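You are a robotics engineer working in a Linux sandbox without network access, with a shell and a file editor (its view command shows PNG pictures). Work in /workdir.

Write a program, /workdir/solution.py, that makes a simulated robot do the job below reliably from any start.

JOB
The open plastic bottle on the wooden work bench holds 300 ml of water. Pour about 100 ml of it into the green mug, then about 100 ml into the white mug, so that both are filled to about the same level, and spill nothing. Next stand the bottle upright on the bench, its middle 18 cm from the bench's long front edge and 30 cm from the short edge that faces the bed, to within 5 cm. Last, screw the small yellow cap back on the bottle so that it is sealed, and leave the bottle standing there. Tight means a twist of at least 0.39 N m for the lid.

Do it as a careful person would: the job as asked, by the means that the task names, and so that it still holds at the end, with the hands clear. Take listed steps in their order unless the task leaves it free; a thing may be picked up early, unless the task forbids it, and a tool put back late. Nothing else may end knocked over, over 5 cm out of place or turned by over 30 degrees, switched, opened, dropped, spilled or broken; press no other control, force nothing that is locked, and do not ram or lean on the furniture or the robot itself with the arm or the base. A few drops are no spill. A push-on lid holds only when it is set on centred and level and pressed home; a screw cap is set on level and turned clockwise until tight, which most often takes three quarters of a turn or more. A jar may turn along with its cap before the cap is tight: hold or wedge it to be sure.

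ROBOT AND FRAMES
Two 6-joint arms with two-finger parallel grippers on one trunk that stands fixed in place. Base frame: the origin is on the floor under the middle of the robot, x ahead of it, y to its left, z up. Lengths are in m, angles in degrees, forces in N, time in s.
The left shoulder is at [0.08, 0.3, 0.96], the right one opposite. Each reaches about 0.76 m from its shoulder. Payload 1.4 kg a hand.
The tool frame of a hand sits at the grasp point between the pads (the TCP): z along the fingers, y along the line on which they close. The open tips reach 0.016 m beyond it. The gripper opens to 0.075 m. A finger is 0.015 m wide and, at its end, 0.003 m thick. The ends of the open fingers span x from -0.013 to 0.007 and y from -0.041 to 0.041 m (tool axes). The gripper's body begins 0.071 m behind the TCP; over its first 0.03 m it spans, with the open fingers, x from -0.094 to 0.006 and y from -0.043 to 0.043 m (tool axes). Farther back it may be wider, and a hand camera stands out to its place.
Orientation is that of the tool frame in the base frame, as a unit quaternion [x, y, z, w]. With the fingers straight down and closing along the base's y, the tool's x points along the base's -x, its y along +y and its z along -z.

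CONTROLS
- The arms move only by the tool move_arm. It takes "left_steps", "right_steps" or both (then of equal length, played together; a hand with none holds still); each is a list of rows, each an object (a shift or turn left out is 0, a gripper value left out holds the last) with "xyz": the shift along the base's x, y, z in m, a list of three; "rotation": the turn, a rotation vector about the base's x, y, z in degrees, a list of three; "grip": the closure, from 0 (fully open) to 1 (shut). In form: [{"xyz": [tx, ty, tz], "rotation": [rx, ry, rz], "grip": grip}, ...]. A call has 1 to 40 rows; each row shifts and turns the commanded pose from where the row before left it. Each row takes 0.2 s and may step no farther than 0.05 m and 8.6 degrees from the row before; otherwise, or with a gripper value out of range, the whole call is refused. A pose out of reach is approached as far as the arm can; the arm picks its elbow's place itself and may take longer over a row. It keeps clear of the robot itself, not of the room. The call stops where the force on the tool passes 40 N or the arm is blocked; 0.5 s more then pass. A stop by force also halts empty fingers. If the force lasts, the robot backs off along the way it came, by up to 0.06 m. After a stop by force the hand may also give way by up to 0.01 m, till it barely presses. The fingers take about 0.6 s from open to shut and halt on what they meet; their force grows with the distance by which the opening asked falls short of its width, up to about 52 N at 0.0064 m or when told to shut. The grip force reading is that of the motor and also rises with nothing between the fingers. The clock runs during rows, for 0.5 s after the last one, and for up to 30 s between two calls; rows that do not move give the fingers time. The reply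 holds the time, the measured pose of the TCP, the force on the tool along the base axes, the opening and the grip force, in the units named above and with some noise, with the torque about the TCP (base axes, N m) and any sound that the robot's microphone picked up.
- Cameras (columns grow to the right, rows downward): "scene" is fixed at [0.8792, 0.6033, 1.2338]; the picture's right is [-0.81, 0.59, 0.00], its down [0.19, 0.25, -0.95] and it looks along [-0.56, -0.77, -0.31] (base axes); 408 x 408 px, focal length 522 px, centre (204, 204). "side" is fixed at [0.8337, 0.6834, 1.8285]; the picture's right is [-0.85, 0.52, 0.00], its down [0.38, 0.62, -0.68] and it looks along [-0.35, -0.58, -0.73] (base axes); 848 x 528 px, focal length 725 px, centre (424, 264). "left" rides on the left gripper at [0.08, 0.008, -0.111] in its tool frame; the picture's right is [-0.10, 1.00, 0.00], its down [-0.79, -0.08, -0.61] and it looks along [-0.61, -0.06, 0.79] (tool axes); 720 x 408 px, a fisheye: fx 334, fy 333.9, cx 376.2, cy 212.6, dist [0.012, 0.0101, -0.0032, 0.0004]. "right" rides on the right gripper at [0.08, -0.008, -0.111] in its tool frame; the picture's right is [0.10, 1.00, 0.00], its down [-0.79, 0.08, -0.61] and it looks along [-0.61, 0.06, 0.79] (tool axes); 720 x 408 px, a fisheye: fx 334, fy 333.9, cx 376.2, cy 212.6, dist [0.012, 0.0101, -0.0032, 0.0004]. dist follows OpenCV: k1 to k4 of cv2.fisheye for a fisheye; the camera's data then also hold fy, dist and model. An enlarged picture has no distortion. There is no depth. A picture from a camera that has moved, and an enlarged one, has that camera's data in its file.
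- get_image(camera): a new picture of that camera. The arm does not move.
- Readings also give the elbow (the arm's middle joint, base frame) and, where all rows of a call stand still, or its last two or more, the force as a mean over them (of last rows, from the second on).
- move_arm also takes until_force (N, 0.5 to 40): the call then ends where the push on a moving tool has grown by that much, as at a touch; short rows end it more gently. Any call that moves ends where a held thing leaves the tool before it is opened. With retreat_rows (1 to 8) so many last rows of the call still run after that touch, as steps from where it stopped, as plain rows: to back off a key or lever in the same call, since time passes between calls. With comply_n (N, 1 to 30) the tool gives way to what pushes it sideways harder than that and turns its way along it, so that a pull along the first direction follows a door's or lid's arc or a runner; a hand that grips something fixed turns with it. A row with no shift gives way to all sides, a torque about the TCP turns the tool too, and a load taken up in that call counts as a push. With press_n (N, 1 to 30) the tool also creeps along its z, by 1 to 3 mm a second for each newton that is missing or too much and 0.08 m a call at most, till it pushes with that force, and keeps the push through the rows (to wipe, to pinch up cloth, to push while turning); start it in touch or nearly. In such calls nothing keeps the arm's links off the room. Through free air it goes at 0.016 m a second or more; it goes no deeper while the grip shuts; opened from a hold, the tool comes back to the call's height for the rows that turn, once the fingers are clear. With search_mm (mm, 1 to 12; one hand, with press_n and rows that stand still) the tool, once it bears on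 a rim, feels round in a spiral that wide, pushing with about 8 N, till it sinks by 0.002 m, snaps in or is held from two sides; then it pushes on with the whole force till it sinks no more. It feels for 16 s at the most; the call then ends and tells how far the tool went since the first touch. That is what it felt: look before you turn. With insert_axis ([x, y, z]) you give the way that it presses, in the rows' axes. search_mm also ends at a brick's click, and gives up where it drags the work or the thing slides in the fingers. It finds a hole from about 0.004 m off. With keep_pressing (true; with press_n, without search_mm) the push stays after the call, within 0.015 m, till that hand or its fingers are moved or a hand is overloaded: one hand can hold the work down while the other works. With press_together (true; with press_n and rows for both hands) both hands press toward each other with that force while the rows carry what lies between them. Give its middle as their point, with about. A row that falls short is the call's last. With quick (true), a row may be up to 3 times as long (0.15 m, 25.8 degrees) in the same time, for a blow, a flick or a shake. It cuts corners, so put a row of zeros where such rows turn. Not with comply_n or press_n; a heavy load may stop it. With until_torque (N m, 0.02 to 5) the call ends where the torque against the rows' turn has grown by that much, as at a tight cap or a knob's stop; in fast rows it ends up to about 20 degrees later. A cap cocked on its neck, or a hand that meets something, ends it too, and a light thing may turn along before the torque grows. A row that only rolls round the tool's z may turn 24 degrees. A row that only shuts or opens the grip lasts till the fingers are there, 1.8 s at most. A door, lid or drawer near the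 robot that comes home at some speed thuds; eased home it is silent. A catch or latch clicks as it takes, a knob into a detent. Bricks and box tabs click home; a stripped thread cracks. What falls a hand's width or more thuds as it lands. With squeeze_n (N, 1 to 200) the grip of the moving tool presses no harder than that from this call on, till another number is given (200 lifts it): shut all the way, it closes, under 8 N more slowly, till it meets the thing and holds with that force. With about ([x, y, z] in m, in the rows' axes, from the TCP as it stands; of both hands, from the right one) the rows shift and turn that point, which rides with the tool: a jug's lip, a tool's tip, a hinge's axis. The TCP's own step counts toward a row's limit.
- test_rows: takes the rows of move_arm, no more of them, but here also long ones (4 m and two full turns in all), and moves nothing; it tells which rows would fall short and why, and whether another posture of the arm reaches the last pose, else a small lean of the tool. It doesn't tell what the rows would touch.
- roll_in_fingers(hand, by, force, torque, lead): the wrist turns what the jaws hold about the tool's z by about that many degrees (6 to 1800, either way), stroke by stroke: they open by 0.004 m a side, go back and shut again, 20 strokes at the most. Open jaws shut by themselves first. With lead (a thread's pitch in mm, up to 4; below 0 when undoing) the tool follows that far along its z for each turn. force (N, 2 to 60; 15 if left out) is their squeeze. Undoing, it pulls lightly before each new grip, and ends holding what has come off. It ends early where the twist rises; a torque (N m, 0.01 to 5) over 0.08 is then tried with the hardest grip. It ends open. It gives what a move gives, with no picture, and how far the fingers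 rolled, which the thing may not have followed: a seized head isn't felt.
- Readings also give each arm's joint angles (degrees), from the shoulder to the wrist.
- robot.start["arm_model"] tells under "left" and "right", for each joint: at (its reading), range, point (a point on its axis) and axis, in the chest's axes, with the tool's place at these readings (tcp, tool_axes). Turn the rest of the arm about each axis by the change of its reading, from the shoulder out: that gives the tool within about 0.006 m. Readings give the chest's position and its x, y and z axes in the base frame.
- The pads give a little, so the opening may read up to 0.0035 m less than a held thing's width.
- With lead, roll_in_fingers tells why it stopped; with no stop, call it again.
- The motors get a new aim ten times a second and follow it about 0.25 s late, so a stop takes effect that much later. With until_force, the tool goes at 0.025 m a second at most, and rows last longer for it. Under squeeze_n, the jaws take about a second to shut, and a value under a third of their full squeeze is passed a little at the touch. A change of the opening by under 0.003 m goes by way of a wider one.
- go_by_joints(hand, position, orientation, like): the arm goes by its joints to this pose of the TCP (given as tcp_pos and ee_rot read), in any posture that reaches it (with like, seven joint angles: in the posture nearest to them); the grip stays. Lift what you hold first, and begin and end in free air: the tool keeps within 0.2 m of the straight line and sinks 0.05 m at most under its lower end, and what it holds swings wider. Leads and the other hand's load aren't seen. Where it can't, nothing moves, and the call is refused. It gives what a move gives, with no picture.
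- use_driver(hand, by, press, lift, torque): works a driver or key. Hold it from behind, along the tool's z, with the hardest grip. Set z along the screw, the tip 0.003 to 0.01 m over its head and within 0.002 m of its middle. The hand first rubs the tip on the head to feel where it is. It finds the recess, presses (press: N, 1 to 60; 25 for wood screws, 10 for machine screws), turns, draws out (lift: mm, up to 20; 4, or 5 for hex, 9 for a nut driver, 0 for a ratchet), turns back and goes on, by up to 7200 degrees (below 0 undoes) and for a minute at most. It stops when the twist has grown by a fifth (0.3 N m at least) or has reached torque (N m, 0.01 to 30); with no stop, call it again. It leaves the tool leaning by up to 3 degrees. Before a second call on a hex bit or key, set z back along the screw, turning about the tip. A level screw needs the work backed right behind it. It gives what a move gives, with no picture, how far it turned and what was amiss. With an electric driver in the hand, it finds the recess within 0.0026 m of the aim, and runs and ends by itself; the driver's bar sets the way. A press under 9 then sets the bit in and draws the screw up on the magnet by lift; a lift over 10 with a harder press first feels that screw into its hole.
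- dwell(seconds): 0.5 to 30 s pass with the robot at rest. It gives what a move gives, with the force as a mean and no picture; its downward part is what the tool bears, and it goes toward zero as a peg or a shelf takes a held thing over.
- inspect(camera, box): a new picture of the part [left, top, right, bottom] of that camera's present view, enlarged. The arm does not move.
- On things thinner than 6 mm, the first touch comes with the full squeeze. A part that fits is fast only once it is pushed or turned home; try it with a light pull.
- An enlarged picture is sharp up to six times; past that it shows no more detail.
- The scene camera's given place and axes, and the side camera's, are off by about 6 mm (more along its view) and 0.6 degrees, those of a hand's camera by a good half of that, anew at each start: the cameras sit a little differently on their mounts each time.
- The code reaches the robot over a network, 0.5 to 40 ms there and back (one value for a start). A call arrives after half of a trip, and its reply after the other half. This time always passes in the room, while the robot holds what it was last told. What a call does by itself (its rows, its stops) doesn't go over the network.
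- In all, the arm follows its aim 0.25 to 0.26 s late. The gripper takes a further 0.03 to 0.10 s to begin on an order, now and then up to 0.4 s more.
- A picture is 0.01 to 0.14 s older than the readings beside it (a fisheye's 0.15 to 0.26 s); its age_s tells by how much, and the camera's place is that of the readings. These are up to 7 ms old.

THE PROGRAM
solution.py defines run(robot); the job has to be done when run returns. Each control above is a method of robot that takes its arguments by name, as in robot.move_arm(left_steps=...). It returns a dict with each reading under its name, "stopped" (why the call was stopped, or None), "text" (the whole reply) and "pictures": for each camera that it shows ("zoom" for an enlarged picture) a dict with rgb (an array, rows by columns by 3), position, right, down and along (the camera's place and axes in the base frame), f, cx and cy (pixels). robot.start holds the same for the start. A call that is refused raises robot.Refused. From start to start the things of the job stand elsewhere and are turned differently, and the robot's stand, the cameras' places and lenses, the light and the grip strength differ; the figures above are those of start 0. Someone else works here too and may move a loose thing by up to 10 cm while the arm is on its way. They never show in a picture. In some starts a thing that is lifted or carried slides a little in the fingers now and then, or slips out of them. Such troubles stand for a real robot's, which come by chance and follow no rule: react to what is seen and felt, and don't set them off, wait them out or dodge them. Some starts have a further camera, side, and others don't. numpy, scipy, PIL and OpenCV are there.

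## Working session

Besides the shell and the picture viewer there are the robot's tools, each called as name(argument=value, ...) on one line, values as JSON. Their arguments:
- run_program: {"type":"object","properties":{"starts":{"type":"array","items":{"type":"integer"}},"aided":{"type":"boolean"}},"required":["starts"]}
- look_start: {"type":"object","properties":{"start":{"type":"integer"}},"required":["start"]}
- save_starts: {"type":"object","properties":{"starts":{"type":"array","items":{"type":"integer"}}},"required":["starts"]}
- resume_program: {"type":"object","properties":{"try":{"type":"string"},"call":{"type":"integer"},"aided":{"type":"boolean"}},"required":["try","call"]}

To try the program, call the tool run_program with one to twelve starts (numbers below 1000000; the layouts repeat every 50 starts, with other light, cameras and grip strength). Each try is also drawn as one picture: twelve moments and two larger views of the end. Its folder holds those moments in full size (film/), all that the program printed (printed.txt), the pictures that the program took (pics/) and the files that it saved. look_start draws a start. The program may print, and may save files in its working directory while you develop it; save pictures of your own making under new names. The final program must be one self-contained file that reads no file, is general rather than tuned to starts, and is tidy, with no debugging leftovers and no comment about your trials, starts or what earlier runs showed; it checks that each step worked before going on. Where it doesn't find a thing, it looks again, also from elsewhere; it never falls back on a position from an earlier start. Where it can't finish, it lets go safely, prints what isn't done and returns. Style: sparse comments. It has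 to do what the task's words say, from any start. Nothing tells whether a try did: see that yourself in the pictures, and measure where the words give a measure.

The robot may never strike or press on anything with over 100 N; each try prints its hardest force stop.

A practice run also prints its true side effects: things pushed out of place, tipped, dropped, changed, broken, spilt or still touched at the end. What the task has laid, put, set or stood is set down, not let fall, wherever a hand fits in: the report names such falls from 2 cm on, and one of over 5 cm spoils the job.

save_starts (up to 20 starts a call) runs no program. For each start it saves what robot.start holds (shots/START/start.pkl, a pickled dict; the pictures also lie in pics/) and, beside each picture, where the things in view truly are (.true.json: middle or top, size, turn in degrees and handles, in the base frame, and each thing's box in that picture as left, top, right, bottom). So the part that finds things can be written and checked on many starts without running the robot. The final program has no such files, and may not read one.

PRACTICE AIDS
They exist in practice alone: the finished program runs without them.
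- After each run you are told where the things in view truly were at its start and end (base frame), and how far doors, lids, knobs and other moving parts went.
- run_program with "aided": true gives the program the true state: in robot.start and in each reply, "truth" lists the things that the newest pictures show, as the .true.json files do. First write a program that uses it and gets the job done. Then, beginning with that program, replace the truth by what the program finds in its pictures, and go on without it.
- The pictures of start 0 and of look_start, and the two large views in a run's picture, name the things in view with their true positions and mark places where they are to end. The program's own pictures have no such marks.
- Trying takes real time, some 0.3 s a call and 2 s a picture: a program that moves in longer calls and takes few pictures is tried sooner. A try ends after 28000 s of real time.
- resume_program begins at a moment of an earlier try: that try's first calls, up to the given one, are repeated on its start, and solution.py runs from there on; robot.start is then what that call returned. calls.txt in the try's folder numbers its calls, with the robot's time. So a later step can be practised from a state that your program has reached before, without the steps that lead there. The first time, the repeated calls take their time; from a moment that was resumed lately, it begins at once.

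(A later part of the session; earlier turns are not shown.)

```bash
cd /workdir; cat src/task.py | head -620
```

```text
# Joint angles from which each hand camera looks over the bench and at the room's straight edges.
SURVEY = {
    "left": [[-12, -26, 7, 82, 24, 24], [-75, -30, 6, 77, 48, 73], [-63, -72, 55, 38, 44, 110],
             [-24, -3, 17, 36, 36, 111], [29, 25, -42, 79, -31, 111], [40, -32, 21, 64, -21, 82],
             [40, -57, 48, 49, -59, -103], [-19, -10, 8, 69, -35, -18]],
    "right": [[59, -17, 9, 79, -34, 5], [51, -18, 22, 43, -57, -97], [97, -51, 30, 80, -71, -73],
              [-5, -57, 35, 60, -4, -75], [-16, 29, -42, 74, 18, -98], [-40, -1, 3, 63, 33, -102],
              [-12, -31, 21, 80, 41, -33], [-6, 4, 2, 81, 48, 37]]}
PORTION = 100.0
# The full bottle begins to run at about this many degrees of tilt, and gives so many ml for each further one.
FIRST_DROP, ML_PER_DEGREE = 82.3, 21.0
SCREWING_DIP = math.radians(42)
CAP_OPENING, CAP_SEAT = 0.05, 0.2055
FIRM, TIGHT = 0.53, 0.68


class Job:
    """What the robot knows and holds, how it keeps that up to date, and how it handles the bottle."""

    def __init__(self, robot):
        self.body = Body(robot)
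        self.scene, self.planner = self.body.scene, Planner(self.body)
        self.arms = list(self.body.arms.values())
        self.survey_pictures = []
        self.poured = dict.fromkeys(MUGS, 0.0)
        self.alarms = {name: [] for name in THINGS}
        self.carrier = self.hold = self.first_hold = None
        self.closing = Closing(self)

    @property
    def free_arms(self):
        return [arm for arm in self.arms if arm not in (self.carrier, self.closing.holder, self.closing.capper)]

    def survey(self):
        """Look round, calibrate the arms and find the bench and the things; a repeat adds other views."""
        body, scene, pictures = self.body, self.scene, self.survey_pictures
        if not pictures:
            body.follow({arm: body.trace(arm, straight(arm.tool, raised(arm.tool, 0.1))) + [HOME] for arm in self.arms})
        share = 0.8 ** (len(pictures) // 18)
        for postures in [*zip(*[np.radians(SURVEY[arm.side]) for arm in self.arms]), (HOME, HOME)]:
            body.follow({arm: [HOME + share * (q - HOME)] for arm, q in zip(self.arms, postures)})
            pictures += [body.picture(arm) for arm in self.arms]
        scene.edges, scene.place = None, {}
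        scene.learn_wood(pictures)
        scene.find_yaw(pictures)
        scene.calibrate(pictures, np.geomspace(0.06, 0.003, 12))
        scene.find_edges(pictures)
        if scene.edges is None:
            raise Trouble("the bench's edges do not show")
        for name in THINGS:
            xy, score = scene.search(name, pictures)
            say(name, xy, score)  #DEV
            if score < 0.35:
                raise Trouble(f"the {name} does not show")
            scene.place[name] = xy
        scene.calibrate(pictures, np.array([12, 12, 8, 8, 5, 5, 2, 2, 2]) / 1000)
        for name in MUGS:
            scene.find_handle(name, pictures)
        say("survey", *scene.place.values(), scene.goal)  #DEV
        pictures.clear()

    def review(self, pictures, anywhere):
        """Bring the things' places up to date; return the names of those seen and of those that have moved."""
        seen, moved_things = [], []
        for name, known in list(self.scene.place.items()):
            xy = self.scene.locate(name, pictures, anywhere)
            if xy is not None:
                seen.append(name)
                if np.linalg.norm(xy - known) > 0.009:
                    self.scene.place[name] = xy
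                    self.scene.handle.pop(name, None)
                    moved_things.append(name)
        say("  review", len(self.body.robot.log), len(pictures), *[self.scene.scores[n] if n in self.scene.place else "-" for n in THINGS])  #DEV
        return seen, moved_things

    def look_again(self, *needed):
        """Look at the bench from more and more places, until the needed things show."""
        body, scene = self.body, self.scene
        pictures, doubtful = [], []
        for attempt in range(5):
            for arm in self.free_arms:
                body.go(arm, self.planner.fresh_view(arm, scene.place[doubtful[0]], pictures) if doubtful else HOME)
                pictures.append(body.picture(arm))
            seen, moved_things = self.review(pictures, attempt > 1)
            doubtful = [name for name in needed if name not in seen] + moved_things
            doubtful += [name for name in MUGS if name not in scene.handle and not attempt]
            if not doubtful:
                break
        scene.glimpsed.clear()
        for arm in self.free_arms:
            body.go_home(arm)
        for name in seen:
            if name in needed or name in set(MUGS) - set(scene.handle):
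                scene.place[name] = scene.measure(name, scene.place[name], pictures)[0]
                if name in MUGS:
                    scene.find_handle(name, pictures)
        for name in set(needed) - set(seen):
            raise Missing(name)

    def watch(self):
        """Make sure that what is held is still in the hand and that nothing has been moved."""
        if self.carrier:
            self.check_hold()
        self.closing.check_cap_held()
        pictures = [self.body.picture(arm) for arm in self.free_arms]
        for name, known in self.scene.place.items() if pictures else []:
            xy = None if name == "bottle" and self.closing.holder else self.scene.locate(name, pictures)
            if xy is not None and np.linalg.norm([known, *self.alarms[name]] - xy, axis=1).min() > 0.018:
                say("  alarm", name, xy, self.scene.scores[name])  #DEV
                self.alarms[name].append(xy)
                self.scene.glimpsed[name] = xy
                raise Missing(name)

    def travel(self, arm, path, speed=1.0):
        """Follow a path, near the things in short legs with a look after each."""
        if path is None:
            raise Trouble(f"the {arm.side} arm has no clear way")
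        while len(path) > 1:
            centres, radii = arm_balls(arm, path[0])
            gap = min((gap - radii).min() for gap in self.body.gaps_to_things(centres).values())
            covered = [np.linalg.norm(arm.tool_at(q)[:3, 3] - arm.tool_at(path[0])[:3, 3]) for q in path]
            end = next((k for k, length in enumerate(covered[:-2]) if length > max(0.055, gap - 0.05)), len(path) - 1)
            self.body.move(arm, path[1:end + 1], speed)
            path = path[end:]
            self.watch()

    def grip_bottle(self, arm, grip):
        body, bottle = self.body, standing(self.scene.place["bottle"])
        body.set_grip(arm, 0.075)
        self.travel(arm, body.route(arm, arm.joints_for(backed_off(grip, 0.085, 0.02))))
        for distance, within in ((0.045, 0.004), (0.0, 0.002)):
            seen = sight("label", bottle, body.steady_close_up(arm, apply(bottle, 0.085 * UP), 0.058), 0.7)
            if seen is None:
                raise Missing("bottle")
            grip = standing(seen[:2, 3]) @ inverse(bottle) @ grip
            bottle, self.scene.place["bottle"] = standing(seen[:2, 3]), seen[:2, 3]
            body.line(arm, backed_off(grip, distance), 0.3, within)
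        body.set_grip(arm, 0, squeeze_n=38)
        say("grip", arm.side, arm.opening, arm.squeeze, truth(body, "water bottle"))  #DEV
        if not 0.048 < arm.opening < 0.068:
            raise Missing("bottle")

    def let_go(self, arm):
        """Open a hand at the bottle and take it away, backward if there is room, else upward."""
        body = self.body
        body.relax(arm)
        body.set_grip(arm, 0.075)
        start, exits = arm.tool, []
        for rank, steps in enumerate([[(0.045, 0), (0.085, 0.02)], [(0.03, 0.05), (0.07, 0.08)], [(0.03, 0.16)], [(0, 0.16)]]):
            path = body.trace(arm, straight(start, *[backed_off(start, *step) for step in steps]))
            if path:
                exits.append((min(0.004, *[body.clearance(arm, q, ["bottle"]) for q in path]) - 0.001 * rank, path))
        body.move(arm, first(best_first(exits), f"the {arm.side} hand has no way off the bottle"), 0.4)

    def take_bottle(self, arm):
        """Get the bottle into this hand, by way of the bench if the other one has it or alone reaches it."""
        other = self.body.other(arm)
        if self.carrier is arm:
            return
        if not self.carrier and not self.planner.bottle_grips(arm, self.scene.place["bottle"], CARRYING):
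            self.pick_up_bottle(other)
        if self.carrier:
            near = ((other.tool @ self.hold)[:2, 3] + 2 * self.scene.goal) / 3
            self.stand_bottle(self.planner.resting_place(near, [(each, self.hold_for(each)) for each in self.arms]))
        self.pick_up_bottle(arm)

    def hold_for(self, arm):
        return squared_up(self.hold) if arm is self.carrier else CARRYING[0]

    def pick_up_bottle(self, arm):
        body, place = self.body, self.scene.place
        self.grip_bottle(arm, first(self.planner.bottle_grips(arm, place["bottle"], CARRYING), "the bottle is out of reach"))
        self.carrier, self.hold = arm, inverse(arm.tool) @ turned(standing(place.pop("bottle")), yaw_of(arm.tool))
        self.hold[1, 3] -= apply(self.hold, GRIP_HEIGHT * UP)[1]
        self.first_hold = self.hold
        self.check_hold()
        self.first_hold = self.hold
        self.weigh_in()
        body.line(arm, raised(arm.tool, 0.02), 0.3, 0.008)
        self.check_hold()

    def weigh_in(self):
        self.carrier.held = bottle_balls(self.hold)
        self.carrier.load = (0.32 - sum(self.poured.values()) / 1000, apply(self.hold, 0.065 * UP))

    def check_hold(self):
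        """Follow the bottle in the fingers; a small slide is made up for, a large one needs a new grip."""
        arm = self.carrier
        picture = self.body.close_up(arm, apply(arm.tool @ self.first_hold, 0.075 * UP), 0.058)
        hold = held_bottle(self.hold, picture) if arm.opening > 0.045 else None
        if hold is None:
            raise Slipped("the bottle does not show in the fingers")
        if np.linalg.norm(apply(hold - self.hold, [0 * UP, BOTTLE_HEIGHT * UP]), axis=1).max() > 0.003:
            self.hold = hold
            self.weigh_in()
        slide = np.linalg.norm(apply(hold - self.first_hold, GRIP_HEIGHT * UP))
        say("  hold", len(self.body.robot.log), *picture.fit, self.hold is hold, slide, math.degrees(math.acos(min(1, hold[:3, 2] @ self.first_hold[:3, 2]))), arm.opening, apply(arm.tool @ hold, 0.1065 * UP), np.degrees(np.arccos((arm.tool @ hold)[2, 2])), truth(self.body, "water bottle"))  #DEV
        if slide > 0.012 or hold[:3, 2] @ self.first_hold[:3, 2] < math.cos(0.12):
            raise Slipped("the bottle has slipped in the fingers")

    def way_down(self, xy):
        grips = self.planner.bottle_grips(self.carrier, xy, [squared_up(self.hold)])
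        return self.planner.carry(self.carrier, [raised(grip, 0.02) for grip in grips[:4]])

    def stand_bottle(self, xy):
        self.travel(self.carrier, self.way_down(xy), 0.6)
        self.put_down()

    def rescue_bottle(self):
        """Stand a bottle that is not held as it should be at the nearest place where it can be gripped anew."""
        arm = self.carrier
        bottle = arm.tool @ self.hold
        on_bench = bottle[2, 3] < BENCH_Z + 0.005 and bottle[2, 2] > math.cos(0.09) and self.planner.over_bench(bottle[:2, 3])
        if arm.opening < 0.015 or on_bench:
            self.put_down(upright=False)
            return
        xy = self.planner.resting_place(bottle[:2, 3], [(arm, squared_up(self.hold))])
        if bottle[2, 3] > BENCH_Z + 0.03 or np.linalg.norm(xy - bottle[:2, 3]) > 0.01:
            self.body.move(arm, self.way_down(xy), 0.5)
            with suppress(Slipped):
                self.check_hold()
        self.put_down()

    def put_down(self, upright=True):
        """Lower the bottle until the bench bears it, and leave it there."""
        body, arm = self.body, self.carrier
        hold, grip = squared_up(self.hold), arm.tool
        if upright:
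            grip = turned(standing(apply(arm.tool @ hold, GRIP_HEIGHT * UP)), yaw_of(arm.tool)) @ inverse(hold)
            body.line(arm, raised(grip, 0.006), 0.2, 0.003)
        for sink in np.arange(0.001, 0.03, 0.005):
            height = arm.tool[2, 3]
            arm.load = (arm.load[0] * 0.4 * upright, arm.load[1])
            body.move(arm, body.trace(arm, [raised(grip, -sink)]), 0.1)
            say("  down", sink, arm.tool[2, 3] - grip[2, 3], truth(body, "water bottle"))  #DEV
            if arm.opening < 0.015 or arm.tool[2, 3] > max(height - 0.0015, grip[2, 3] - sink + 0.003):
                break
        self.scene.place["bottle"] = (arm.tool @ hold)[:2, 3]
        self.carrier, arm.load, arm.held = None, NO_LOAD, NOTHING
        self.let_go(arm)
        self.look_again("bottle")
        say("stood", self.scene.place["bottle"], truth(body, "water bottle"))  #DEV

    def fill(self, name):
        planner, body = self.planner, self.body
        portion = np.mean([PORTION] + [volume for mug, volume in self.poured.items() if mug != name and volume])
        if self.poured[name] > portion - 8:
            return
        ways = [(merit + 0.08 * (arm is (self.carrier or body.arms["right"])), way) for arm in self.arms
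                for merit, way in planner.pourings(arm, name, self.hold_for(arm))]
        arm = first(best_first(ways), f"there is no way to pour into the {name}")[0]
        self.take_bottle(arm)
        for _, way, view in best_first(planner.pourings(arm, name, self.hold_for(arm))):
            path = planner.carry(arm, [way.bottle(0) @ inverse(self.hold_for(arm))])
            if path:
                say("fill", name, arm.side, np.degrees([way.azimuth, way.spin]))  #DEV
                self.travel(arm, path, 0.6)
                body.go(body.other(arm), view)
                body.robot.checkpoint("pour", (self, name, way, portion))  #DEV
                Pour(self, name, way).run(portion)
                body.go_home(body.other(arm))
                return
        raise Slipped(f"this grip gives no way to pour into the {name}")

    def place_bottle(self):
        """Stand the bottle at its place, unless it is there already."""
        scene = self.scene
        if self.carrier or np.linalg.norm(scene.place["bottle"] - scene.goal) > 0.043:
            xy = self.planner.final_place(scene.goal)
            arms = [(arm is self.carrier, arm) for arm in self.arms if self.planner.bottle_grips(arm, xy, [self.hold_for(arm)])]
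            self.take_bottle(first(best_first(arms), "the bottle's place is out of reach"))
            self.stand_bottle(xy)
        if np.linalg.norm(scene.place["bottle"] - scene.goal) > 0.043:
            raise Trouble("the bottle does not stand at its place")

    def recover(self, trouble):
        """Get the hands into a known state and look at the bench again."""
        if self.carrier and (isinstance(trouble, Slipped) or self.carrier.opening < 0.045):
< truncated lines 281-331 >
... self.body.move(self.arm, self.body.trace(self.arm, poses), speed)
        self.tilt = tilt
        miss = apply(self.way.bottle(tilts[-1]) - self.arm.tool @ hold, BOTTLE_HEIGHT * UP)
        self.drift = np.clip(self.drift + 0.5 * (miss - miss.clip(-0.001, 0.001)), -0.02, 0.02)
        self.miss = miss  #DEV

    def look(self):
        """A close picture of the mug, its pose in it, and the balls that cover the bottle."""
        picture = self.body.close_up(self.watcher, apply(self.mug, 0.065 * UP), 0.072)
        self.mug = sight(self.name, self.mug, picture, 1.0)
        if self.mug is None or np.linalg.norm(self.mug[:2, 3] - self.way.mug) > 0.012:
            raise Missing(self.name)
        return picture, self.mug, bottle_balls(self.arm.tool @ self.job.hold)

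    def read_gauge(self):
        """Note how much the mug is seen to hold; tell whether the water showed."""
        likely = max(self.last_seen, (self.tilt - self.tilt_for(0)) * ML_PER_DEGREE, self.job.poured[self.name])
        volume = self.gauge.read(*self.look(), self.last_seen - 30, likely + 45)
        say("  level", len(self.body.robot.log), self.body.reply["time"], self.tilt, math.degrees(math.acos((self.arm.tool @ self.job.hold)[2, 2])), volume, self.gauge.steps.max(), getattr(self, "miss", 0), truth(self.body, "water bottle"))  #DEV
        if volume is not None:
            self.last_seen = self.job.poured[self.name] = volume
            self.job.weigh_in()
        return volume is not None

    def tilt_for(self, volume):
        """About the tilt at which the flow ends with so much in this mug."""
        elsewhere = sum(poured for name, poured in self.job.poured.items() if name != self.name)
        return FIRST_DROP + (elsewhere + volume) / ML_PER_DEGREE

    def trickle(self, portion):
        """Tip on slowly until the water that is under way will make up the portion."""
        job, history = self.job, []
        for count in range(80):
            now = self.body.reply["time"]
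            if self.read_gauge():
                history.append((now, self.last_seen))
            flow, missing, leeway = 4.0, portion - self.last_seen, 1.5
            if len(history) > 2 and self.last_seen > 30:
                flow, leeway = np.clip(np.polyfit(*zip(*history[-4:]), 1)[0], 0, 15), 3.5
                missing -= 5.0 * (now - history[-1][0])
            if missing < 0.6 * flow - 3 or self.tilt > self.tilt_for(portion) + leeway:
                break
            if count % 4 == 3 and missing > 25:
                job.check_hold()
            self.tip(self.tilt + np.clip((missing - 3 * flow) / 110, 0.13, 0.5), 0.3)
        job.poured[self.name] = portion

    def run(self, portion):
        job = self.job
        try:
            resume = self.tilt_for(job.poured[self.name]) - 1.0
            for tilt in (55, 73, max(resume - 4, 76)):
                self.look()
                self.tip(tilt, 0.5 if tilt < 75 else 0.2)
                job.check_hold()
            self.gauge = Gauge(*self.look())
            for _ in range(3):
                self.tip(resume, 0.12)
                self.trickle(portion)
                resume = self.tilt - 0.3
                self.tip(self.tilt - 9, 0.8)
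                self.body.wait(1.0)
                source = "its waterline" if self.read_gauge() else "the bottle's tilt"
                if job.poured[self.name] > portion - 8:
                    print(f"The {self.name} holds about {job.poured[self.name]:.0f} ml, going by {source}.")
                    return
            raise Trouble(f"the {self.name} is still short of water")
        finally:
            self.tip(0, 0.5)


class Closing:
    """One hand holds the standing bottle, while the other fetches the cap, seats it and screws it tight."""

    def __init__(self, job):
        self.job, self.body, self.scene, self.planner = job, job.body, job.scene, job.planner
        self.holder = self.capper = None
        self.cap_hold = self.taken_from = self.cap_on = None
        self.tight = False

    def run(self):
        self.job.place_bottle()
        if not self.tight:
            if self.cap_on is not None:
                self.return_to_cap()
            else:
                if self.cap_hold is None:
                    self.fetch_cap()
                self.body.robot.checkpoint("seat", self.job)  #DEV
                self.seat_cap()
            self.screw_cap()
            self.back_off()
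        self.job.look_again("bottle")
        self.job.place_bottle()

    def pull_cap(self):
        """Draw a cap that lies too far off to be gripped nearer."""
        body = self.body
        arm, start, end = first(self.planner.cap_pulls(), "the cap is out of reach")
        body.set_grip(arm, 0, squeeze_n=10)
        self.job.travel(arm, body.route(arm, arm.joints_for(raised(start, 0.04))))
        body.descend(arm, start)
        say("pull", len(body.robot.log), truth(body, "lid"))  #DEV
        with body.pressing(arm, 3.5):
            body.move(arm, body.trace(arm, straight(start, end)), 0.1)
        body.line(arm, raised(arm.tool, 0.04), 0.2, 0.01)
        say("pulled", truth(body, "lid"))  #DEV
        body.go_home(arm)
        body.set_grip(arm, 0.075)
        self.job.look_again("cap")

    def hold_bottle(self, arm, grip):
        self.job.grip_bottle(arm, grip)
        self.holder = arm

    def fetch_cap(self):
        body = self.body
        for _ in range(3):
            if not any(self.planner.cap_grips(arm) for arm in self.job.arms):
                self.pull_cap()
        arm, (grip, *_), holding = first(self.planner.capping(self.scene.place["bottle"]), "the cap is out of reach")
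        self.hold_bottle(body.other(arm), holding)
        body.set_grip(arm, 0.055)
        self.job.travel(arm, body.route(arm, arm.joints_for(backed_off(grip, 0.01, 0.05))))
        cap = standing(self.scene.place["cap"])
        cap = sight("cap", cap, body.steady_close_up(arm, apply(cap, 0.006 * UP), 0.04), 0.5)
        if cap is None:
            raise Missing("cap")
        grips = [cap_grip(cap[:3, 3], yaw_of(grip), dip) for dip in np.linspace(dip_of(grip), math.radians(35), 6)]
        grip = next((grip for grip in grips if is_bent(arm.joints_for(raised(grip, -0.008)))), grips[-1])
        body.descend(arm, raised(grip, -0.001))
        say("descend", pose_difference(arm.tool, grip) * [57, 57, 57, 1000, 1000, 1000], np.degrees(arm.q))  #DEV
        body.set_grip(arm, 0, squeeze_n=45)
        self.capper, self.taken_from = arm, grip
        self.cap_hold = inverse(arm.tool) @ turned(cap, yaw_of(grip))
        self.cap_hold[1, 3] = 0
        say("cap", arm.side, arm.opening, self.cap_hold[:3, 3], math.degrees(dip_of(grip)), truth(body, "lid"))  #DEV
        del self.scene.place["cap"]
        arm.held = np.array([[*apply(self.cap_hold, 0.006 * UP), CAP_RADIUS]])
        body.line(arm, backed_off(grip, 0.005, 0.03), 0.3, 0.01)
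        self.check_cap_held()

    def check_cap_held(self):
        arm = self.capper
        if self.cap_hold is not None and not 0.026 < arm.opening < 0.035:
            self.scene.place["cap"] = arm.tool[:2, 3]
            self.capper, self.cap_hold, arm.held = None, None, NOTHING
            raise Missing("cap")

    def lay_cap_down(self):
        body, arm = self.body, self.capper
        if self.cap_hold is not None:
            body.go(arm, arm.joints_for(backed_off(self.taken_from, 0.01, 0.05)))
            body.descend(arm, raised(self.taken_from, -0.003))
            body.set_grip(arm, 0.055)
            self.scene.place["cap"] = (arm.tool @ self.cap_hold)[:2, 3]
            self.cap_hold, arm.held = None, NOTHING

    def neck_picture(self, bottle):
        return self.body.steady_close_up(self.capper, apply(bottle, 0.209 * UP), 0.034)

    def follow_cap(self, picture):
        """Note where the cap is held, if the picture shows that it has slid."""
        cap = self.capper.tool @ self.cap_hold
        seen = sight("cap", cap, picture, 0.0) if picture.shows(picture.project(apply(cap, CAP_HEIGHT * UP))) else None
        if seen is not None and np.linalg.norm((seen - cap)[:3, 3]) > 0.003:
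            self.cap_hold = inverse(self.capper.tool) @ seen

    def seat_cap(self):
        """Press the cap lightly on the neck and circle, so that it finds its way over the rim."""
        body, arm, xy = self.body, self.capper, self.scene.place["bottle"]
        yaws = self.planner.stroke(arm, xy, dip_of(inverse(self.cap_hold)), self.holder.joints)
        yaw = first(yaws[len(yaws) // 2:], "there is no room at the bottle's neck")
        bottle = standing(xy)

        def over_neck(ahead, aside, height):
            return turned(bottle, yaw) @ pose(np.eye(3), [ahead, aside, BOTTLE_HEIGHT + height]) @ inverse(self.cap_hold)

        body.go(arm, arm.joints_for(over_neck(0, 0, 0.035)))
        for ahead in (0.0, 0.003, -0.003, 0.0):
            for height, within in ((0.012, 0.004), (0.003, 0.0012)):
                self.check_cap_held()
                picture = self.neck_picture(bottle)
                self.follow_cap(picture)
                bottle = sight("ring", bottle, picture, 0.8)
                if bottle is None:
                    raise Trouble("the bottle's neck does not show")
                body.line(arm, over_neck(ahead, 0, height), 0.15, within)
            say("hover", (arm.tool @ self.cap_hold)[:3, 3], truth(body, "lid"), truth(body, "water bottle"))  #DEV
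            share = np.linspace(0, 1, 40)
            spiral = circle_points(0.01 * np.minimum(share / 0.85, (1 - share) / 0.15), -0.002, 34 * share)
            with body.pressing(arm, 2.5):
                body.move(arm, body.trace(arm, [over_neck(ahead, 0, -0.002)]), 0.1)
                say("press", (arm.tool @ self.cap_hold)[:3, 3], truth(body, "lid"), truth(body, "water bottle"))  #DEV
                body.play(arm, [over_neck(*point) for point in spiral + [ahead, 0, 0]])
                self.check_cap_held()
                picture, cap = self.neck_picture(bottle), arm.tool @ self.cap_hold
            ring = sight("ring", bottle, picture, 0.0)
            ring = bottle if ring is None else ring
            say("seat", ahead, ring[2, 3] + BOTTLE_HEIGHT - cap[2, 3], cap[:3, 3], truth(body, "lid"), truth(body, "water bottle"))  #DEV
            if cap[2, 3] < ring[2, 3] + BOTTLE_HEIGHT - 0.0045:
                self.cap_on, self.cap_hold, arm.held = np.r_[(ring + cap)[:2, 3] / 2, ring[2, 3] + CAP_SEAT], None, NOTHING
                return
            body.line(arm, over_neck(0, 0, 0.02), 0.15, 0.01)
        raise Trouble("the cap does not go onto the neck")

    def return_to_cap(self):
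        """Take hold again of a bottle on which the cap sits already."""
        body, xy = self.body, self.scene.place["bottle"]
        ways = [(len(yaws), (arm, grip, yaws[0])) for arm in self.job.arms
                for grip, yaws in self.planner.holding_grips(body.other(arm), xy, SCREWING_DIP)]
        arm, grip, yaw = first(best_first(ways), "there is no room to turn the cap")
        self.hold_bottle(body.other(arm), grip)
        self.capper, self.cap_on[:2] = arm, self.scene.place["bottle"]
        body.go(arm, arm.joints_for(raised(cap_grip(self.cap_on, yaw, SCREWING_DIP), 0.04)))

    def twist(self):
        """The torque on the cap, as the mean of what the two wrists read about the bottle's axis."""
        about = [arm.torque[2] + np.cross(arm.tool[:3, 3] - self.cap_on, arm.force)[2] for arm in (self.capper, self.holder)]
        self.about = np.array(about)  #DEV
        return (about[0] - about[1]) / 2

    def grip_cap_on_neck(self, yaw):
        body, arm = self.body, self.capper
        body.relax(arm)
        body.set_grip(arm, CAP_OPENING)
        swing = np.linspace([yaw_of(arm.tool), dip_of(arm.tool)], [yaw, SCREWING_DIP], 12)
        body.move(arm, body.trace(arm, [cap_grip(self.cap_on, *angles) for angles in swing]), 0.7)
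        bottle = pose(np.eye(3), self.cap_on - CAP_SEAT * UP)
        picture = self.neck_picture(bottle)
        bottle = sight("ring", bottle, picture, 0.1)
        if bottle is not None:
            self.cap_on = apply(bottle, CAP_SEAT * UP)
        body.settle(arm, cap_grip(self.cap_on, yaw, SCREWING_DIP), 0.0015)
        body.set_grip(arm, 0, squeeze_n=80)
        say("  regrip", self.cap_on, arm.opening, arm.squeeze, truth(body, "lid"))  #DEV
        if not 0.0275 < arm.opening < 0.035:
            if sight("cap", pose(np.eye(3), self.cap_on), picture, 0.0) is None:
                self.scene.place["cap"], self.cap_on = self.cap_on[:2], None
                raise Missing("cap")
            raise Trouble("the fingers have missed the cap")

    def screw_cap(self):
        """Turn the cap clockwise stroke by stroke, in smaller steps once it resists."""
        body, arm = self.body, self.capper
        yaws = self.planner.stroke(arm, self.cap_on[:2], SCREWING_DIP, self.holder.joints)
        if len(yaws) < 4:
            raise Trouble("there is no room to turn the cap")
        spare = max(len(yaws) - 15, 0) // 2
        begin, end, firm_steps = yaws[spare], yaws[-1 - spare], 0
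        for stroke in range(math.ceil(math.radians(720) / (begin - end))):
            self.grip_cap_on_neck(begin)
            yaw = begin
            while yaw > end + 0.01:
                yaw = max(yaw - (0.2 if self.twist() < 0.22 and yaw < begin else 0.05), end)
                body.move(arm, body.trace(arm, [cap_grip(self.cap_on - 0.003 * UP, yaw, SCREWING_DIP)]), 0.8)
                say("  turn", stroke, round(math.degrees(begin - yaw)), self.twist(), self.about, arm.opening, truth(body, "lid"), truth(body, "water bottle"))  #DEV
                firm_steps += self.twist() > FIRM
                if self.twist() > TIGHT or firm_steps > 7:
                    print(f"The cap is tight, at a twist of about {self.twist():.2f} N m.")
                    self.tight = True
                    return
        raise Trouble("the cap does not get tight")

    def back_off(self):
        """Free both hands; a cap that is still held goes back to where it was."""
        with suppress(Missing):
            self.check_cap_held()
        self.lay_cap_down()
        if self.capper:
            arm = self.capper
            self.body.relax(arm)
            self.body.set_grip(arm, CAP_OPENING)
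            self.capper = None
            self.body.line(arm, backed_off(arm.tool, 0.01, 0.04), 0.3, 0.01)
            self.body.go_home(arm)
        if self.holder:
            arm, self.holder = self.holder, None
            self.job.let_go(arm)


def run(robot):
    robot = Logged(robot)  #DEV
    job = Job(robot)
    steps = [("find the things", job.survey),
             ("pour into the green mug", job.fill, "green mug"),
             ("pour into the white mug", job.fill, "white mug"),
             ("stand the bottle at its place", job.place_bottle),
             ("screw the cap on", job.closing.run)]
    steps = [s for k, s in enumerate(steps) if k not in SKIP]  #DEV
```

```bash
cd /workdir; sed -n 278,335p src/task.py; sed -n 618,640p src/task.py; cat src/see.py src/devlog.py
```

```text
    def recover(self, trouble):
        """Get the hands into a known state and look at the bench again."""
        if self.carrier and (isinstance(trouble, Slipped) or self.carrier.opening < 0.045):
            self.rescue_bottle()
        self.closing.back_off()
        for arm in self.free_arms:
            if self.body.gaps_to_things(arm.tool[None, :3, 3]).get("bottle", 1) < 0.03:
                self.let_go(arm)
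            self.body.set_grip(arm, 0.075)
        if self.free_arms:
            self.look_again(*[trouble.name] if isinstance(trouble, Missing) else [])

    def persist(self, step, *arguments):
        """Do a step; after a trouble, recover and begin it anew."""
        trouble = None
        for _ in range(3 if step == self.survey else 9):
            try:
                if trouble and step != self.survey:
                    self.recover(trouble)
                return step(*arguments)
            except Trouble as error:
                print(f"Trouble: {error}.")
                say("TROUBLE", len(self.body.robot.log), self.body.reply["time"], error)  #DEV
                trouble = error
        raise trouble

    def give_up(self):
        """Set down what is held and take the hands away, as far as that can be done."""
        with suppress(Trouble):
            if self.carrier:
                self.rescue_bottle()
        with suppress(Trouble):
            self.closing.back_off()
        for arm in self.free_arms if self.scene.edges is not None else []:
            with suppress(Trouble):
                self.body.go_home(arm)


class Pour:
    """Tips the bottle over a mug, while the other hand's camera watches the water rise."""

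    def __init__(self, job, name, way):
        self.job, self.body, self.name, self.way = job, job.body, name, way
        self.arm, self.watcher = job.carrier, job.body.other(job.carrier)
        self.mug = standing(job.scene.place[name])
        self.tilt, self.drift = 0.0, np.zeros(3)
        self.gauge, self.last_seen = None, job.poured[name]

    def tip(self, tilt, speed):
        """Tip the bottle to this many degrees, and learn how far its mouth then is from where it should be."""
        hold = squared_up(self.job.hold)
        tilts = np.radians(np.linspace(self.tilt, tilt, 2 + int(abs(tilt - self.tilt) / 4))[1:])
        poses = [moved(self.way.bottle(t) @ inverse(hold), self.drift) for t in tilts]
        self.body.move(self.arm, self.body.trace(self.arm, poses), speed)
        self.tilt = tilt
        miss = apply(self.way.bottle(tilts[-1]) - self.arm.tool @ hold, BOTTLE_HEIGHT * UP)
        self.drift = np.clip(self.drift + 0.5 * (miss - miss.clip(-0.001, 0.001)), -0.02, 0.02)
        self.miss = miss  #DEV
             ("stand the bottle at its place", job.place_bottle),
             ("screw the cap on", job.closing.run)]
    steps = [s for k, s in enumerate(steps) if k not in SKIP]  #DEV
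    try:
        while steps:
            job.persist(*steps[0][1:])
            steps.pop(0)
            robot.checkpoint(f"step{5 - len(SKIP) - len(steps)}", job)  #DEV
        print(f"The bottle stands {100 * np.linalg.norm(job.scene.place['bottle'] - job.scene.goal):.1f} cm from its place.")
    except Trouble as error:
        print(f"Giving up: {error}. Not done: {', '.join(step[0] for step in steps)}.")
        job.give_up()
    finally:  #DEV
        robot.save()  #DEV


def best_fit(name, T, shifts, picture, spread, enough):
    """Fit an outline from ever farther starts until enough of it fits; None where little does from any."""
    fits = []
    for shift in sorted(shifts, key=np.linalg.norm):
        seen, share, shown = fit_pose(name, moved(T, shift), picture, spread, 0.006)
        fits.append((share - 0.1 * min(100 * np.linalg.norm(shift), 1), (seen, share, shown)))
        if share > max(enough * shown, 0.3):
            break
    seen, share, shown = best_first(fits)[0]
    picture.fit = (share, shown, len(fits))  #DEV
    return seen if share > 0.2 + 0.1 * shown else None


def sight(name, T, picture, trust):
    """A thing's pose near T in a close picture, or None; its distance, told by its size, counts only by the trust."""
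    shifts = [picture.T[:3, :2] @ shift for shift in grid((-0.012, 0.013), (-0.012, 0.013), 0.006) if math.hypot(*shift) < 0.014]
    seen = best_fit(name, T, shifts, picture, NEARBY, 0.6)
    say("  sight", name, T[:3, 3], seen is None or seen[:3, 3], *picture.fit) if name not in MUGS or picture.fit[2] > 1 else 0  #DEV
    if seen is None:
        return None
    ray = unit(apply(T, LOOKS[name][0][-1][1] * UP) - picture.eye)
    return moved(seen, (trust - 1) * ((seen[:3, 3] - T[:3, 3]) @ ray) * ray)


def held_bottle(hold, picture):
    """The bottle's pose in the tool frame as the hand's own camera shows its label, or None."""
    bottle = picture.tool @ squared_up(hold)
    seen = best_fit("label", bottle, np.outer(np.arange(-15, 6) * 0.004, bottle[:3, 2]), picture, IN_JAWS, 0.72)
    return None if seen is None else squared_up(inverse(picture.tool) @ seen)


def in_sight(eye, points, balls):
    """Which points the eye sees past some balls."""
    rays = (points - eye)[..., None, :]
    along = ((rays * (balls[:, :3] - eye)).sum(-1) / (rays ** 2).sum(-1)).clip(0, 1)
    return (np.linalg.norm(eye + along[..., None] * rays - balls[:, :3], axis=-1) > balls[:, 3]).all(-1)


def inner_wall(mug, eye, heights, count):
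    """Points on a mug's far inner wall, and which of them the eye sees over the near rim."""
    local = apply(inverse(mug), eye)
    turn = math.atan2(-local[1], -local[0]) + np.linspace(-1.1, 1.1, count)
    wall = circle_points(0.0335 + 0.02 * heights, heights, turn)
    at_rim = wall + (local - wall) * (MUG_HEIGHT - wall[..., 2:]) / (local[2] - wall[..., 2:])
    return apply(mug, wall), np.linalg.norm(at_rim[..., :2], axis=-1) < 0.034


class Gauge:
    """Reads the water in a mug from the line below which its wall has grown bluer than it was."""

    HEIGHTS = np.arange(0.011, 0.06, 0.0004)
    VOLUMES = (HEIGHTS - MUG_FLOOR) * ML_PER_METRE

    def __init__(self, picture, mug, balls):
        self.redness, self.seen = self.unwrap(picture, mug, balls)

    def unwrap(self, picture, mug, balls):
        wall, seen = inner_wall(mug, picture.eye, self.HEIGHTS[:, None], 120)
        uv = picture.project(wall)
        return np.log(sample(picture.smooth, uv) + 4) @ [1, 0, -1], seen & picture.shows(uv) & in_sight(picture.eye, wall, balls)

    def read(self, picture, mug, balls, least, most):
        """Millilitres within the given bounds, or None where no line shows."""
        redness, seen = self.unwrap(picture, mug, balls)
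        seen = ndimage.minimum_filter(seen & self.seen, (9, 5))
        steps = np.ma.array(5.5 * ndimage.gaussian_filter(redness - self.redness, (2.2, 4), order=(1, 0)), mask=~seen)
        steps = ndimage.gaussian_filter1d(np.ma.median(steps, axis=1).filled(0) * ramp(seen.sum(1), 8, 30), 2)
        steps *= (self.VOLUMES > least) & (self.VOLUMES < most)
        self.steps = steps  #DEV
        if steps.max() < 0.01:
            return None
        peak = (steps - steps.max() / 3).clip(0) * (np.abs(self.VOLUMES - self.VOLUMES[steps.argmax()]) < 18)
        return self.VOLUMES @ peak / peak.sum()

import pickle
class Logged:
    def __init__(self, robot):
        self._r = robot; self.log = []; self.start = robot.start; self.Refused = robot.Refused
        self.log.append(('start', {}, self._strip(robot.start)))
    def _strip(self, o):
        d = {k: v for k, v in o.items() if k != 'pictures'}
        d['pictures'] = {c: {a: b for a, b in p.items() if a != 'rgb'} for c, p in o.get('pictures', {}).items()}
        return d
    def __getattr__(self, name):
        f = getattr(self._r, name)
        def g(**kw):
            try:
                o = f(**kw)
            except self._r.Refused as e:
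                self.log.append((name, kw, {'refused': str(e)})); raise
            self.log.append((name, kw, self._strip(o)))
            return o
        return g
    def note(self, **kw):
        self.log[-1][2].setdefault('notes', {}).update(kw)
    def save(self):
        pickle.dump(self.log, open('log.pkl', 'wb'))
    def checkpoint(self, name, obj):
        import io, zlib
        _module()
        class P(pickle.Pickler):
            def persistent_id(_, o):
                if o is self: return 'robot'
                if isinstance(o, np.ndarray) and o.size > 200000 and o.dtype == np.uint8: return o.shape
        f = io.BytesIO(); P(f).dump(obj)
        open(f'ck_{name}_{len(self.log) - 1}.pkl', 'wb').write(zlib.compress(f.getvalue()))
def _module():
    import sys, types
    m = types.ModuleType('<run_path>'); m.__dict__.update(globals()); sys.modules['<run_path>'] = m
def restore(data, robot):
    import io, zlib
    _module()
    class U(pickle.Unpickler):
        def persistent_load(_, k): return robot if k == 'robot' else np.zeros(k, np.uint8)
    return U(io.BytesIO(zlib.decompress(data))).load()
def say(*a):
    with np.printoptions(precision=4, suppress=True, linewidth=200), open('say.txt', 'a') as f:
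        print(*[round(float(x), 4) if isinstance(x, (float, np.floating)) else x for x in a], file=f)
def truth(body, name):
    for x in body.reply.get('truth', []):
        if x['name'] == name: return f"<{x['centre']} {x['tilt']} {x['yaw']:.0f}>"
    return ''

def note_state(body, **kw):
    body.robot.note(state={a: (x.load, x.held, x.play.copy()) for a, x in body.arms.items()}, place=dict(body.scene.place), **kw)

SKIP = ()
```

```bash
cd /workdir; cat src/plan.py
```

```text
HOME = np.radians([0, -10, -3, 80, 0, 0])
FINGER_CORNER = np.array([0.007, 0.0, 0.016])
JOINT_RESERVE = math.radians(2.5)
POSE_SCALE = np.repeat([0.06, 1.0], 3)


class Trouble(Exception):
    pass


class Slipped(Trouble):
    pass


class Missing(Trouble):
    def __init__(self, name):
        super().__init__(f"the {name} does not show where it was")
        self.name = name


def hand_balls(opening):
    """Balls (x, y, z, radius) in the tool frame that cover a gripper and its camera."""
    half = opening / 2
    finger = [(0.003, 0.0015, 0.012, 0.005), (-0.002, 0.003, 0.0, 0.01), (-0.004, 0.006, -0.02, 0.012),
              (-0.025, 0.007, -0.022, 0.012), (-0.004, 0.01, -0.04, 0.012), (-0.045, 0.011, -0.04, 0.012)]
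    finger += [(x, 0.014, -0.059, 0.015) for x in (-0.004, -0.03, -0.055, -0.08)]
    return np.array([(x, s * (half + y), z, r) for x, y, z, r in finger for s in (-1, 1)]
                    + [(x, y, -0.077, 0.015) for x in (-0.084, -0.044, -0.004) for y in (-0.033, 0.033)]
                    + [(-0.076, 0, -0.09, 0.022)] + [(-0.044, 0, z, 0.033) for z in (-0.11, -0.14, -0.175)]
                    + [(x, 0, -0.122, 0.011) for x in (0.0, 0.02, 0.04, 0.06)] + [(0.086, 0, -0.121, 0.021)])


def arm_balls(arm, joints, opening=None, carried=True):
    tool, points, axes = chain(arm.side, joints)
    local = np.r_[hand_balls(arm.opening if opening is None else opening), arm.held[:len(arm.held) * carried]]
    links = np.r_[np.linspace(points[2], points[3], 5), [points[4] + 0.06 * axes[4], points[3] + 0.04 * axes[4]]]
    centres = np.r_[apply(tool, local[:, :3]), links] + arm.model[12:]
    return centres, np.r_[local[:, 3], [0.044] * len(links)]


def gap_to_box(points, low, high):
    out = np.maximum(np.array(low) - points, points - np.array(high))
    return np.linalg.norm(out.clip(0), axis=1) + out.max(1).clip(None, 0)


def gap_to_post(points, xy, radius, height):
    flat = np.c_[np.linalg.norm(points[:, :2] - xy, axis=1), points[:, 2]]
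    return gap_to_box(flat, (-1, 0), (radius, BENCH_Z + height))


def gap_to_trunk(points):
    return np.minimum(gap_to_box(points, (-1.0, -0.45, 0.0), (0.16, 0.45, 0.92)), gap_to_post(points, (0.0, 0.0), 0.05, 2.0))


def blend(A, B, count):
    change = pose_difference(B, A)
    return [shifted(A, change * t) for t in np.linspace(0, 1, count + 1)[1:]]


def straight(*poses):
    """Poses about 1.5 cm or 5 degrees apart along straight lines through the given ones."""
    out = [poses[0]]
    for A, B in zip(poses, poses[1:]):
        change = pose_difference(B, A)
        out += blend(A, B, 1 + int(max(np.linalg.norm(change[:3]) / 0.09, np.linalg.norm(change[3:]) / 0.015)))
    return out


def raised(T, height):
    return pose(T[:3, :3], T[:3, 3] + height * UP)


def is_bent(joints):
    """Whether the elbow is bent enough for small corrections to take effect."""
    return joints is not None and joints[2] > math.radians(-55)


class Body:
    """Moves the arms along paths of true joint angles and takes the hand cameras' pictures."""

    def __init__(self, robot):
        self.robot = robot
        self.arms = {side: Arm(side, robot.start) for side in SIDES}
        self.scene = Scene(self.arms)
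        self.reply = robot.start
        self.wariness = 0.0

    def other(self, arm):
        return self.arms[OTHER[arm.side]]

    def send(self, aims, grip=None, **options):
        """Play motor angles, one row each."""
        count = len(next(iter(aims.values())))
        for first in range(0, count, 40):
            rows = {}
            for arm, angles in aims.items():
                poses = [forward(arm.side, q) for q in [arm.aim, *angles[first:first + 40]]]
                steps = [pose_difference(B, A) for A, B in zip(poses, poses[1:])]
                rows[arm.side + "_steps"] = [{"xyz": s[3:].tolist(), "rotation": np.degrees(s[:3]).tolist(),
                                              **({} if grip is None else {"grip": float(grip)})} for s in steps]
            try:
                self.reply = self.robot.move_arm(**rows, **options)
            except self.robot.Refused as refusal:
                raise Trouble(f"a move was refused: {refusal}") from refusal
            stopped, short = self.reply["stopped"], re.search(r"out of reach\D*(\d+)", self.reply["text"])
            last = first + (max(int(short[1]), 1) if short else 40)
            for arm in self.arms.values():
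                played = aims[arm][first:last] if arm in aims and not stopped else []
                lag = arm.aim - arm.q
                arm.read(self.reply, played)
                if arm in aims:
                    arm.aim = arm.q.copy() if stopped else np.array(played[-1])
                    arm.was_stopped |= bool(stopped or short)
                arm.wind_up = np.clip(arm.wind_up + arm.aim - arm.q - lag, -JOINT_FRICTION, JOINT_FRICTION)
            self.robot.note(aim={a: self.arms[a].aim for a in SIDES}, tool={a: self.arms[a].tool for a in SIDES})  #DEV
            if stopped:
                raise Trouble(f"a move was stopped: {stopped}")
            if short:
                self.wariness += 0.004
                raise Trouble("a move fell short")

    def follow(self, paths, speed=1.0):
        """Ease along paths of true joint angles, both arms together if both have one."""
        tracks = {}
        for arm, path in paths.items():
            angles = np.array([arm.aim] + [arm.motor_angles(q) for q in path])
            effort = (np.abs(np.diff(angles, axis=0)) @ [1.5, 1.2, 1.0, 0.8, 0.8, 0.8]) / (0.1 * speed)
            tracks[arm] = angles, np.r_[0, np.cumsum(effort + 1e-9)]
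        count = max(1, int(0.6 * max(effort[-1] for _, effort in tracks.values())))
        while True:
            pace = np.minimum(np.minimum(np.arange(count), np.arange(count)[::-1]) + 1, 3)
            share = np.cumsum(pace) / pace.sum()
            aims = {arm: np.array([np.interp(share * effort[-1], effort, column) for column in angles.T]).T
                    for arm, (angles, effort) in tracks.items()}
            poses = [[forward(arm.side, q) for q in [arm.aim, *angles]] for arm, angles in aims.items()]
            steps = np.array([pose_difference(B, A) for line in poses for A, B in zip(line, line[1:])])
            excess = (np.linalg.norm(steps.reshape(-1, 2, 3), axis=2) / [0.145, 0.045]).max() / speed
            if excess <= 1:
                return self.send(aims)
            count = math.ceil(count * excess)

    def move(self, arm, path, speed=1.0):
        if path is None:
            raise Trouble(f"the {arm.side} arm has no way there")
        self.follow({arm: path}, speed)

    def settle(self, arm, tool, within=0.001, tries=6):
        """Correct the command until the soft joints have truly brought the tool to its pose."""
        wanted = arm.joints_for(tool)
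        for _ in range(tries * is_bent(wanted)):
            miss = pose_difference(tool, arm.tool) * POSE_SCALE
            if np.linalg.norm(miss.reshape(2, 3), axis=1).max() < within:
                return
            T, points, axes = chain(arm.side, arm.joints)
            J = np.c_[axes, np.cross(axes, T[:3, 3] - points)].T * POSE_SCALE[:, None]
            step = np.linalg.solve(J.T @ J + np.diag((6 * JOINT_FRICTION) ** 2), J.T @ miss)
            step += 0.6 * ramp(np.abs(step), 0.001, 0.004) * (np.sign(step) * JOINT_FRICTION - arm.wind_up)
            nominal = arm.motor_angles(wanted)
            self.send({arm: [np.clip(arm.aim + np.clip(step, -0.03, 0.03), nominal - 0.09, nominal + 0.09)]})

    def line(self, arm, tool, speed=0.3, within=0.0015):
        self.move(arm, self.trace(arm, straight(arm.tool, tool)[1:]), speed)
        self.settle(arm, tool, within)

    def descend(self, arm, tool):
        """Come down to a pose in steps that each make up for what the joints' friction has held back."""
        self.move(arm, self.trace(arm, straight(arm.tool, raised(tool, 0.025), raised(tool, 0.014))[1:]), 0.2)
        lag = 0.0
        for asked, height in ((0.014, 0.005), (0.005, 0.0)):
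            lag += arm.tool[2, 3] - tool[2, 3] - asked
            self.move(arm, self.trace(arm, [raised(tool, height - lag)]), 0.15)

    def play(self, arm, poses):
        """Pass through tool poses, one row each."""
        path = self.trace(arm, poses)
        if path is None:
            raise Trouble(f"the {arm.side} arm has no way there")
        self.send({arm: [arm.motor_angles(q) for q in path]})

    def relax(self, arm):
        self.move(arm, [arm.joints], 0.3)

    @contextmanager
    def pressing(self, arm, newtons):
        """Within this, moves aim so far past their poses that the soft joints press the fingertips down."""
        arm.load = (-newtons / 9.81, FINGER_CORNER)
        try:
            yield
        finally:
            arm.load = NO_LOAD

    def set_grip(self, arm, opening, **options):
        self.send({arm: [arm.aim] * 2}, float(np.clip(1 - opening / 0.075, 0, 1)), **options)

    def wait(self, seconds):
        self.reply = self.robot.dwell(seconds=seconds)
        for arm in self.arms.values():
            arm.read(self.reply)

    def picture(self, arm):
        reply = self.robot.get_image(camera=arm.side)
        note_state(self)  #DEV
        return Picture(reply["pictures"][arm.side], arm, self.other(arm))

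    def close_up(self, arm, point, radius):
        lens = Picture(arm.lens, arm, self.other(arm))
        lens.T = arm.tool @ arm.mount
        rows, cols = lens.rgb.shape[:2]
        distance = np.linalg.norm(point - lens.eye)
        half = min(radius * lens.focal[0] / distance, rows / 2 - 1)
        centre = np.clip(lens.project(point), half, [cols - half, rows - half])
        reply = self.robot.inspect(camera=arm.side, box=np.r_[centre - half, centre + half].round().tolist())
        note_state(self, depth=distance + 0.3 * radius, point=point, radius=radius)  #DEV
        return Picture(reply["pictures"]["zoom"], arm, self.other(arm), distance + 0.3 * radius)

    def steady_close_up(self, arm, point, radius):
        self.wait(0.5)
        return self.close_up(arm, point, radius)

    def gap_to_thing(self, centres, name, xy):
        if name == "bottle":
            return np.minimum(gap_to_post(centres, xy, BOTTLE_RADIUS, 0.16), gap_to_post(centres, xy, 0.019, BOTTLE_HEIGHT + 0.004))
        if name == "cap":
            return gap_to_post(centres, xy, CAP_RADIUS, CAP_HEIGHT)
        if name not in self.scene.handle:
            return gap_to_post(centres, xy, 0.078, MUG_HEIGHT)
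        handle = xy + 0.058 * rot_z(self.scene.handle[name])[:2, 0]
        return np.minimum(gap_to_post(centres, xy, MUG_RADIUS, MUG_HEIGHT), gap_to_post(centres, handle, 0.02, 0.085))

    def gaps_to_things(self, centres):
        gaps = {name: self.gap_to_thing(centres, name, xy) for name, xy in self.scene.place.items()}
        return {**gaps, **{f"glimpsed {name}": self.gap_to_thing(centres, name, xy) for name, xy in self.scene.glimpsed.items()}}

    def clearance(self, arm, joints, ignore=(), opening=None, other_joints=None):
        """Smallest gap between an arm, with what it holds, and everything else."""
        scene, other = self.scene, self.other(arm)
        centres, radii = arm_balls(arm, joints, opening, "load" not in ignore)
        local = (centres - scene.on_bench(0, 0)) @ rot_z(scene.yaw)
        gaps = {"bench": local[:, 2] + 0.01,
                "drawers": gap_to_box(local, (0.45, 0.0, 0.0), (1.0, 0.34, 0.21)),
                "back of the bench": gap_to_box(local, (0.56, -1.0, 0.0), (1.0, 2.0, 2.0)),
                "trunk": gap_to_trunk(centres), **self.gaps_to_things(centres)}
        if gaps["trunk"].min() < 0.1:
            # The robot guards its trunk by where the motors read the arm to be.
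            as_read = arm_balls(arm, joints - arm.model[:6], opening, "load" not in ignore)[0] - arm.model[12:]
            gaps["trunk as read"] = gap_to_trunk(as_read) - self.wariness
        if "other arm" not in ignore:
            other_joints = other.q + other.model[:6] if other_joints is None else other_joints
            theirs, sizes = arm_balls(other, other_joints, carried="load" not in ignore)
            gaps["other arm"] = (np.linalg.norm(centres[:, None] - theirs, axis=2) - sizes).min(1) - 0.01 - self.wariness
        return min(float((gap - radii).min()) for name, gap in gaps.items() if name not in ignore)

    def reserve(self, arm, joints):
        return -math.pi if joints is None else joint_margin(joints - arm.model[:6])

    def trace(self, arm, poses):
        """Joint angles for a list of tool poses, or None if one of them is out of reach."""
        path = []
        for T in poses:
            path.append(arm.joints_for(T))
            if self.reserve(arm, path[-1]) < (JOINT_RESERVE if len(path) > 3 else 0):
                return None
        return path

    def is_clear(self, arm, path, gap=0.02, ignore=()):
        """Whether a path keeps the gap, or near its ends at least the gap that they have."""
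        ends = [self.clearance(arm, q, ignore) - 0.004 for q in (path[0], path[-1])]
        for k, q in enumerate(path):
            needed = min(gap, ends[0] + 0.002 * k, ends[1] + 0.002 * (len(path) - 1 - k))
            if self.clearance(arm, q, ignore) < needed:
                return False
        return True

    def route(self, arm, goal):
        """A clear way by the joints, straight or over one or two other postures."""
        start = arm.joints
        lifts = [[q] + [j for j in (arm.joints_for(raised(arm.tool_at(q), h)) for h in (0.06, 0.12, 0.2))
                        if self.reserve(arm, j) > JOINT_RESERVE] for q in (start, goal)]
        options = [[a, b] for a in lifts[0] for b in lifts[1]]
        options += [[a, HOME, b] for a, b in options]
        chance = np.random.default_rng(0)
        for k in range(300):
            via = (start + goal) / 2 + chance.normal(0, 0.15 + k / 500, 6)
            if self.reserve(arm, via) > JOINT_RESERVE:
                options.append([lifts[0][k % len(lifts[0])], via, lifts[1][k // 4 % len(lifts[1])]])
        options = [np.array([start, *vias, goal]) for vias in options]
        for corners in sorted(options, key=lambda c: np.linalg.norm(np.diff(c, axis=0), axis=1).sum()):
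            path = [start] + [q for a, b in zip(corners, corners[1:])
                              for q in np.linspace(a, b, 1 + math.ceil(np.abs(b - a).max() / 0.05))[1:]]
            if self.is_clear(arm, path):
                return path
        raise Trouble(f"the {arm.side} arm has no clear way")

    def go(self, arm, goal):
        if np.abs(arm.joints - goal).max() > 0.03:
            self.move(arm, self.route(arm, goal)[1:])

    def go_home(self, arm):
        self.go(arm, HOME)
        if arm.was_stopped:
            arm.aim, arm.was_stopped = arm.q.copy(), False
```

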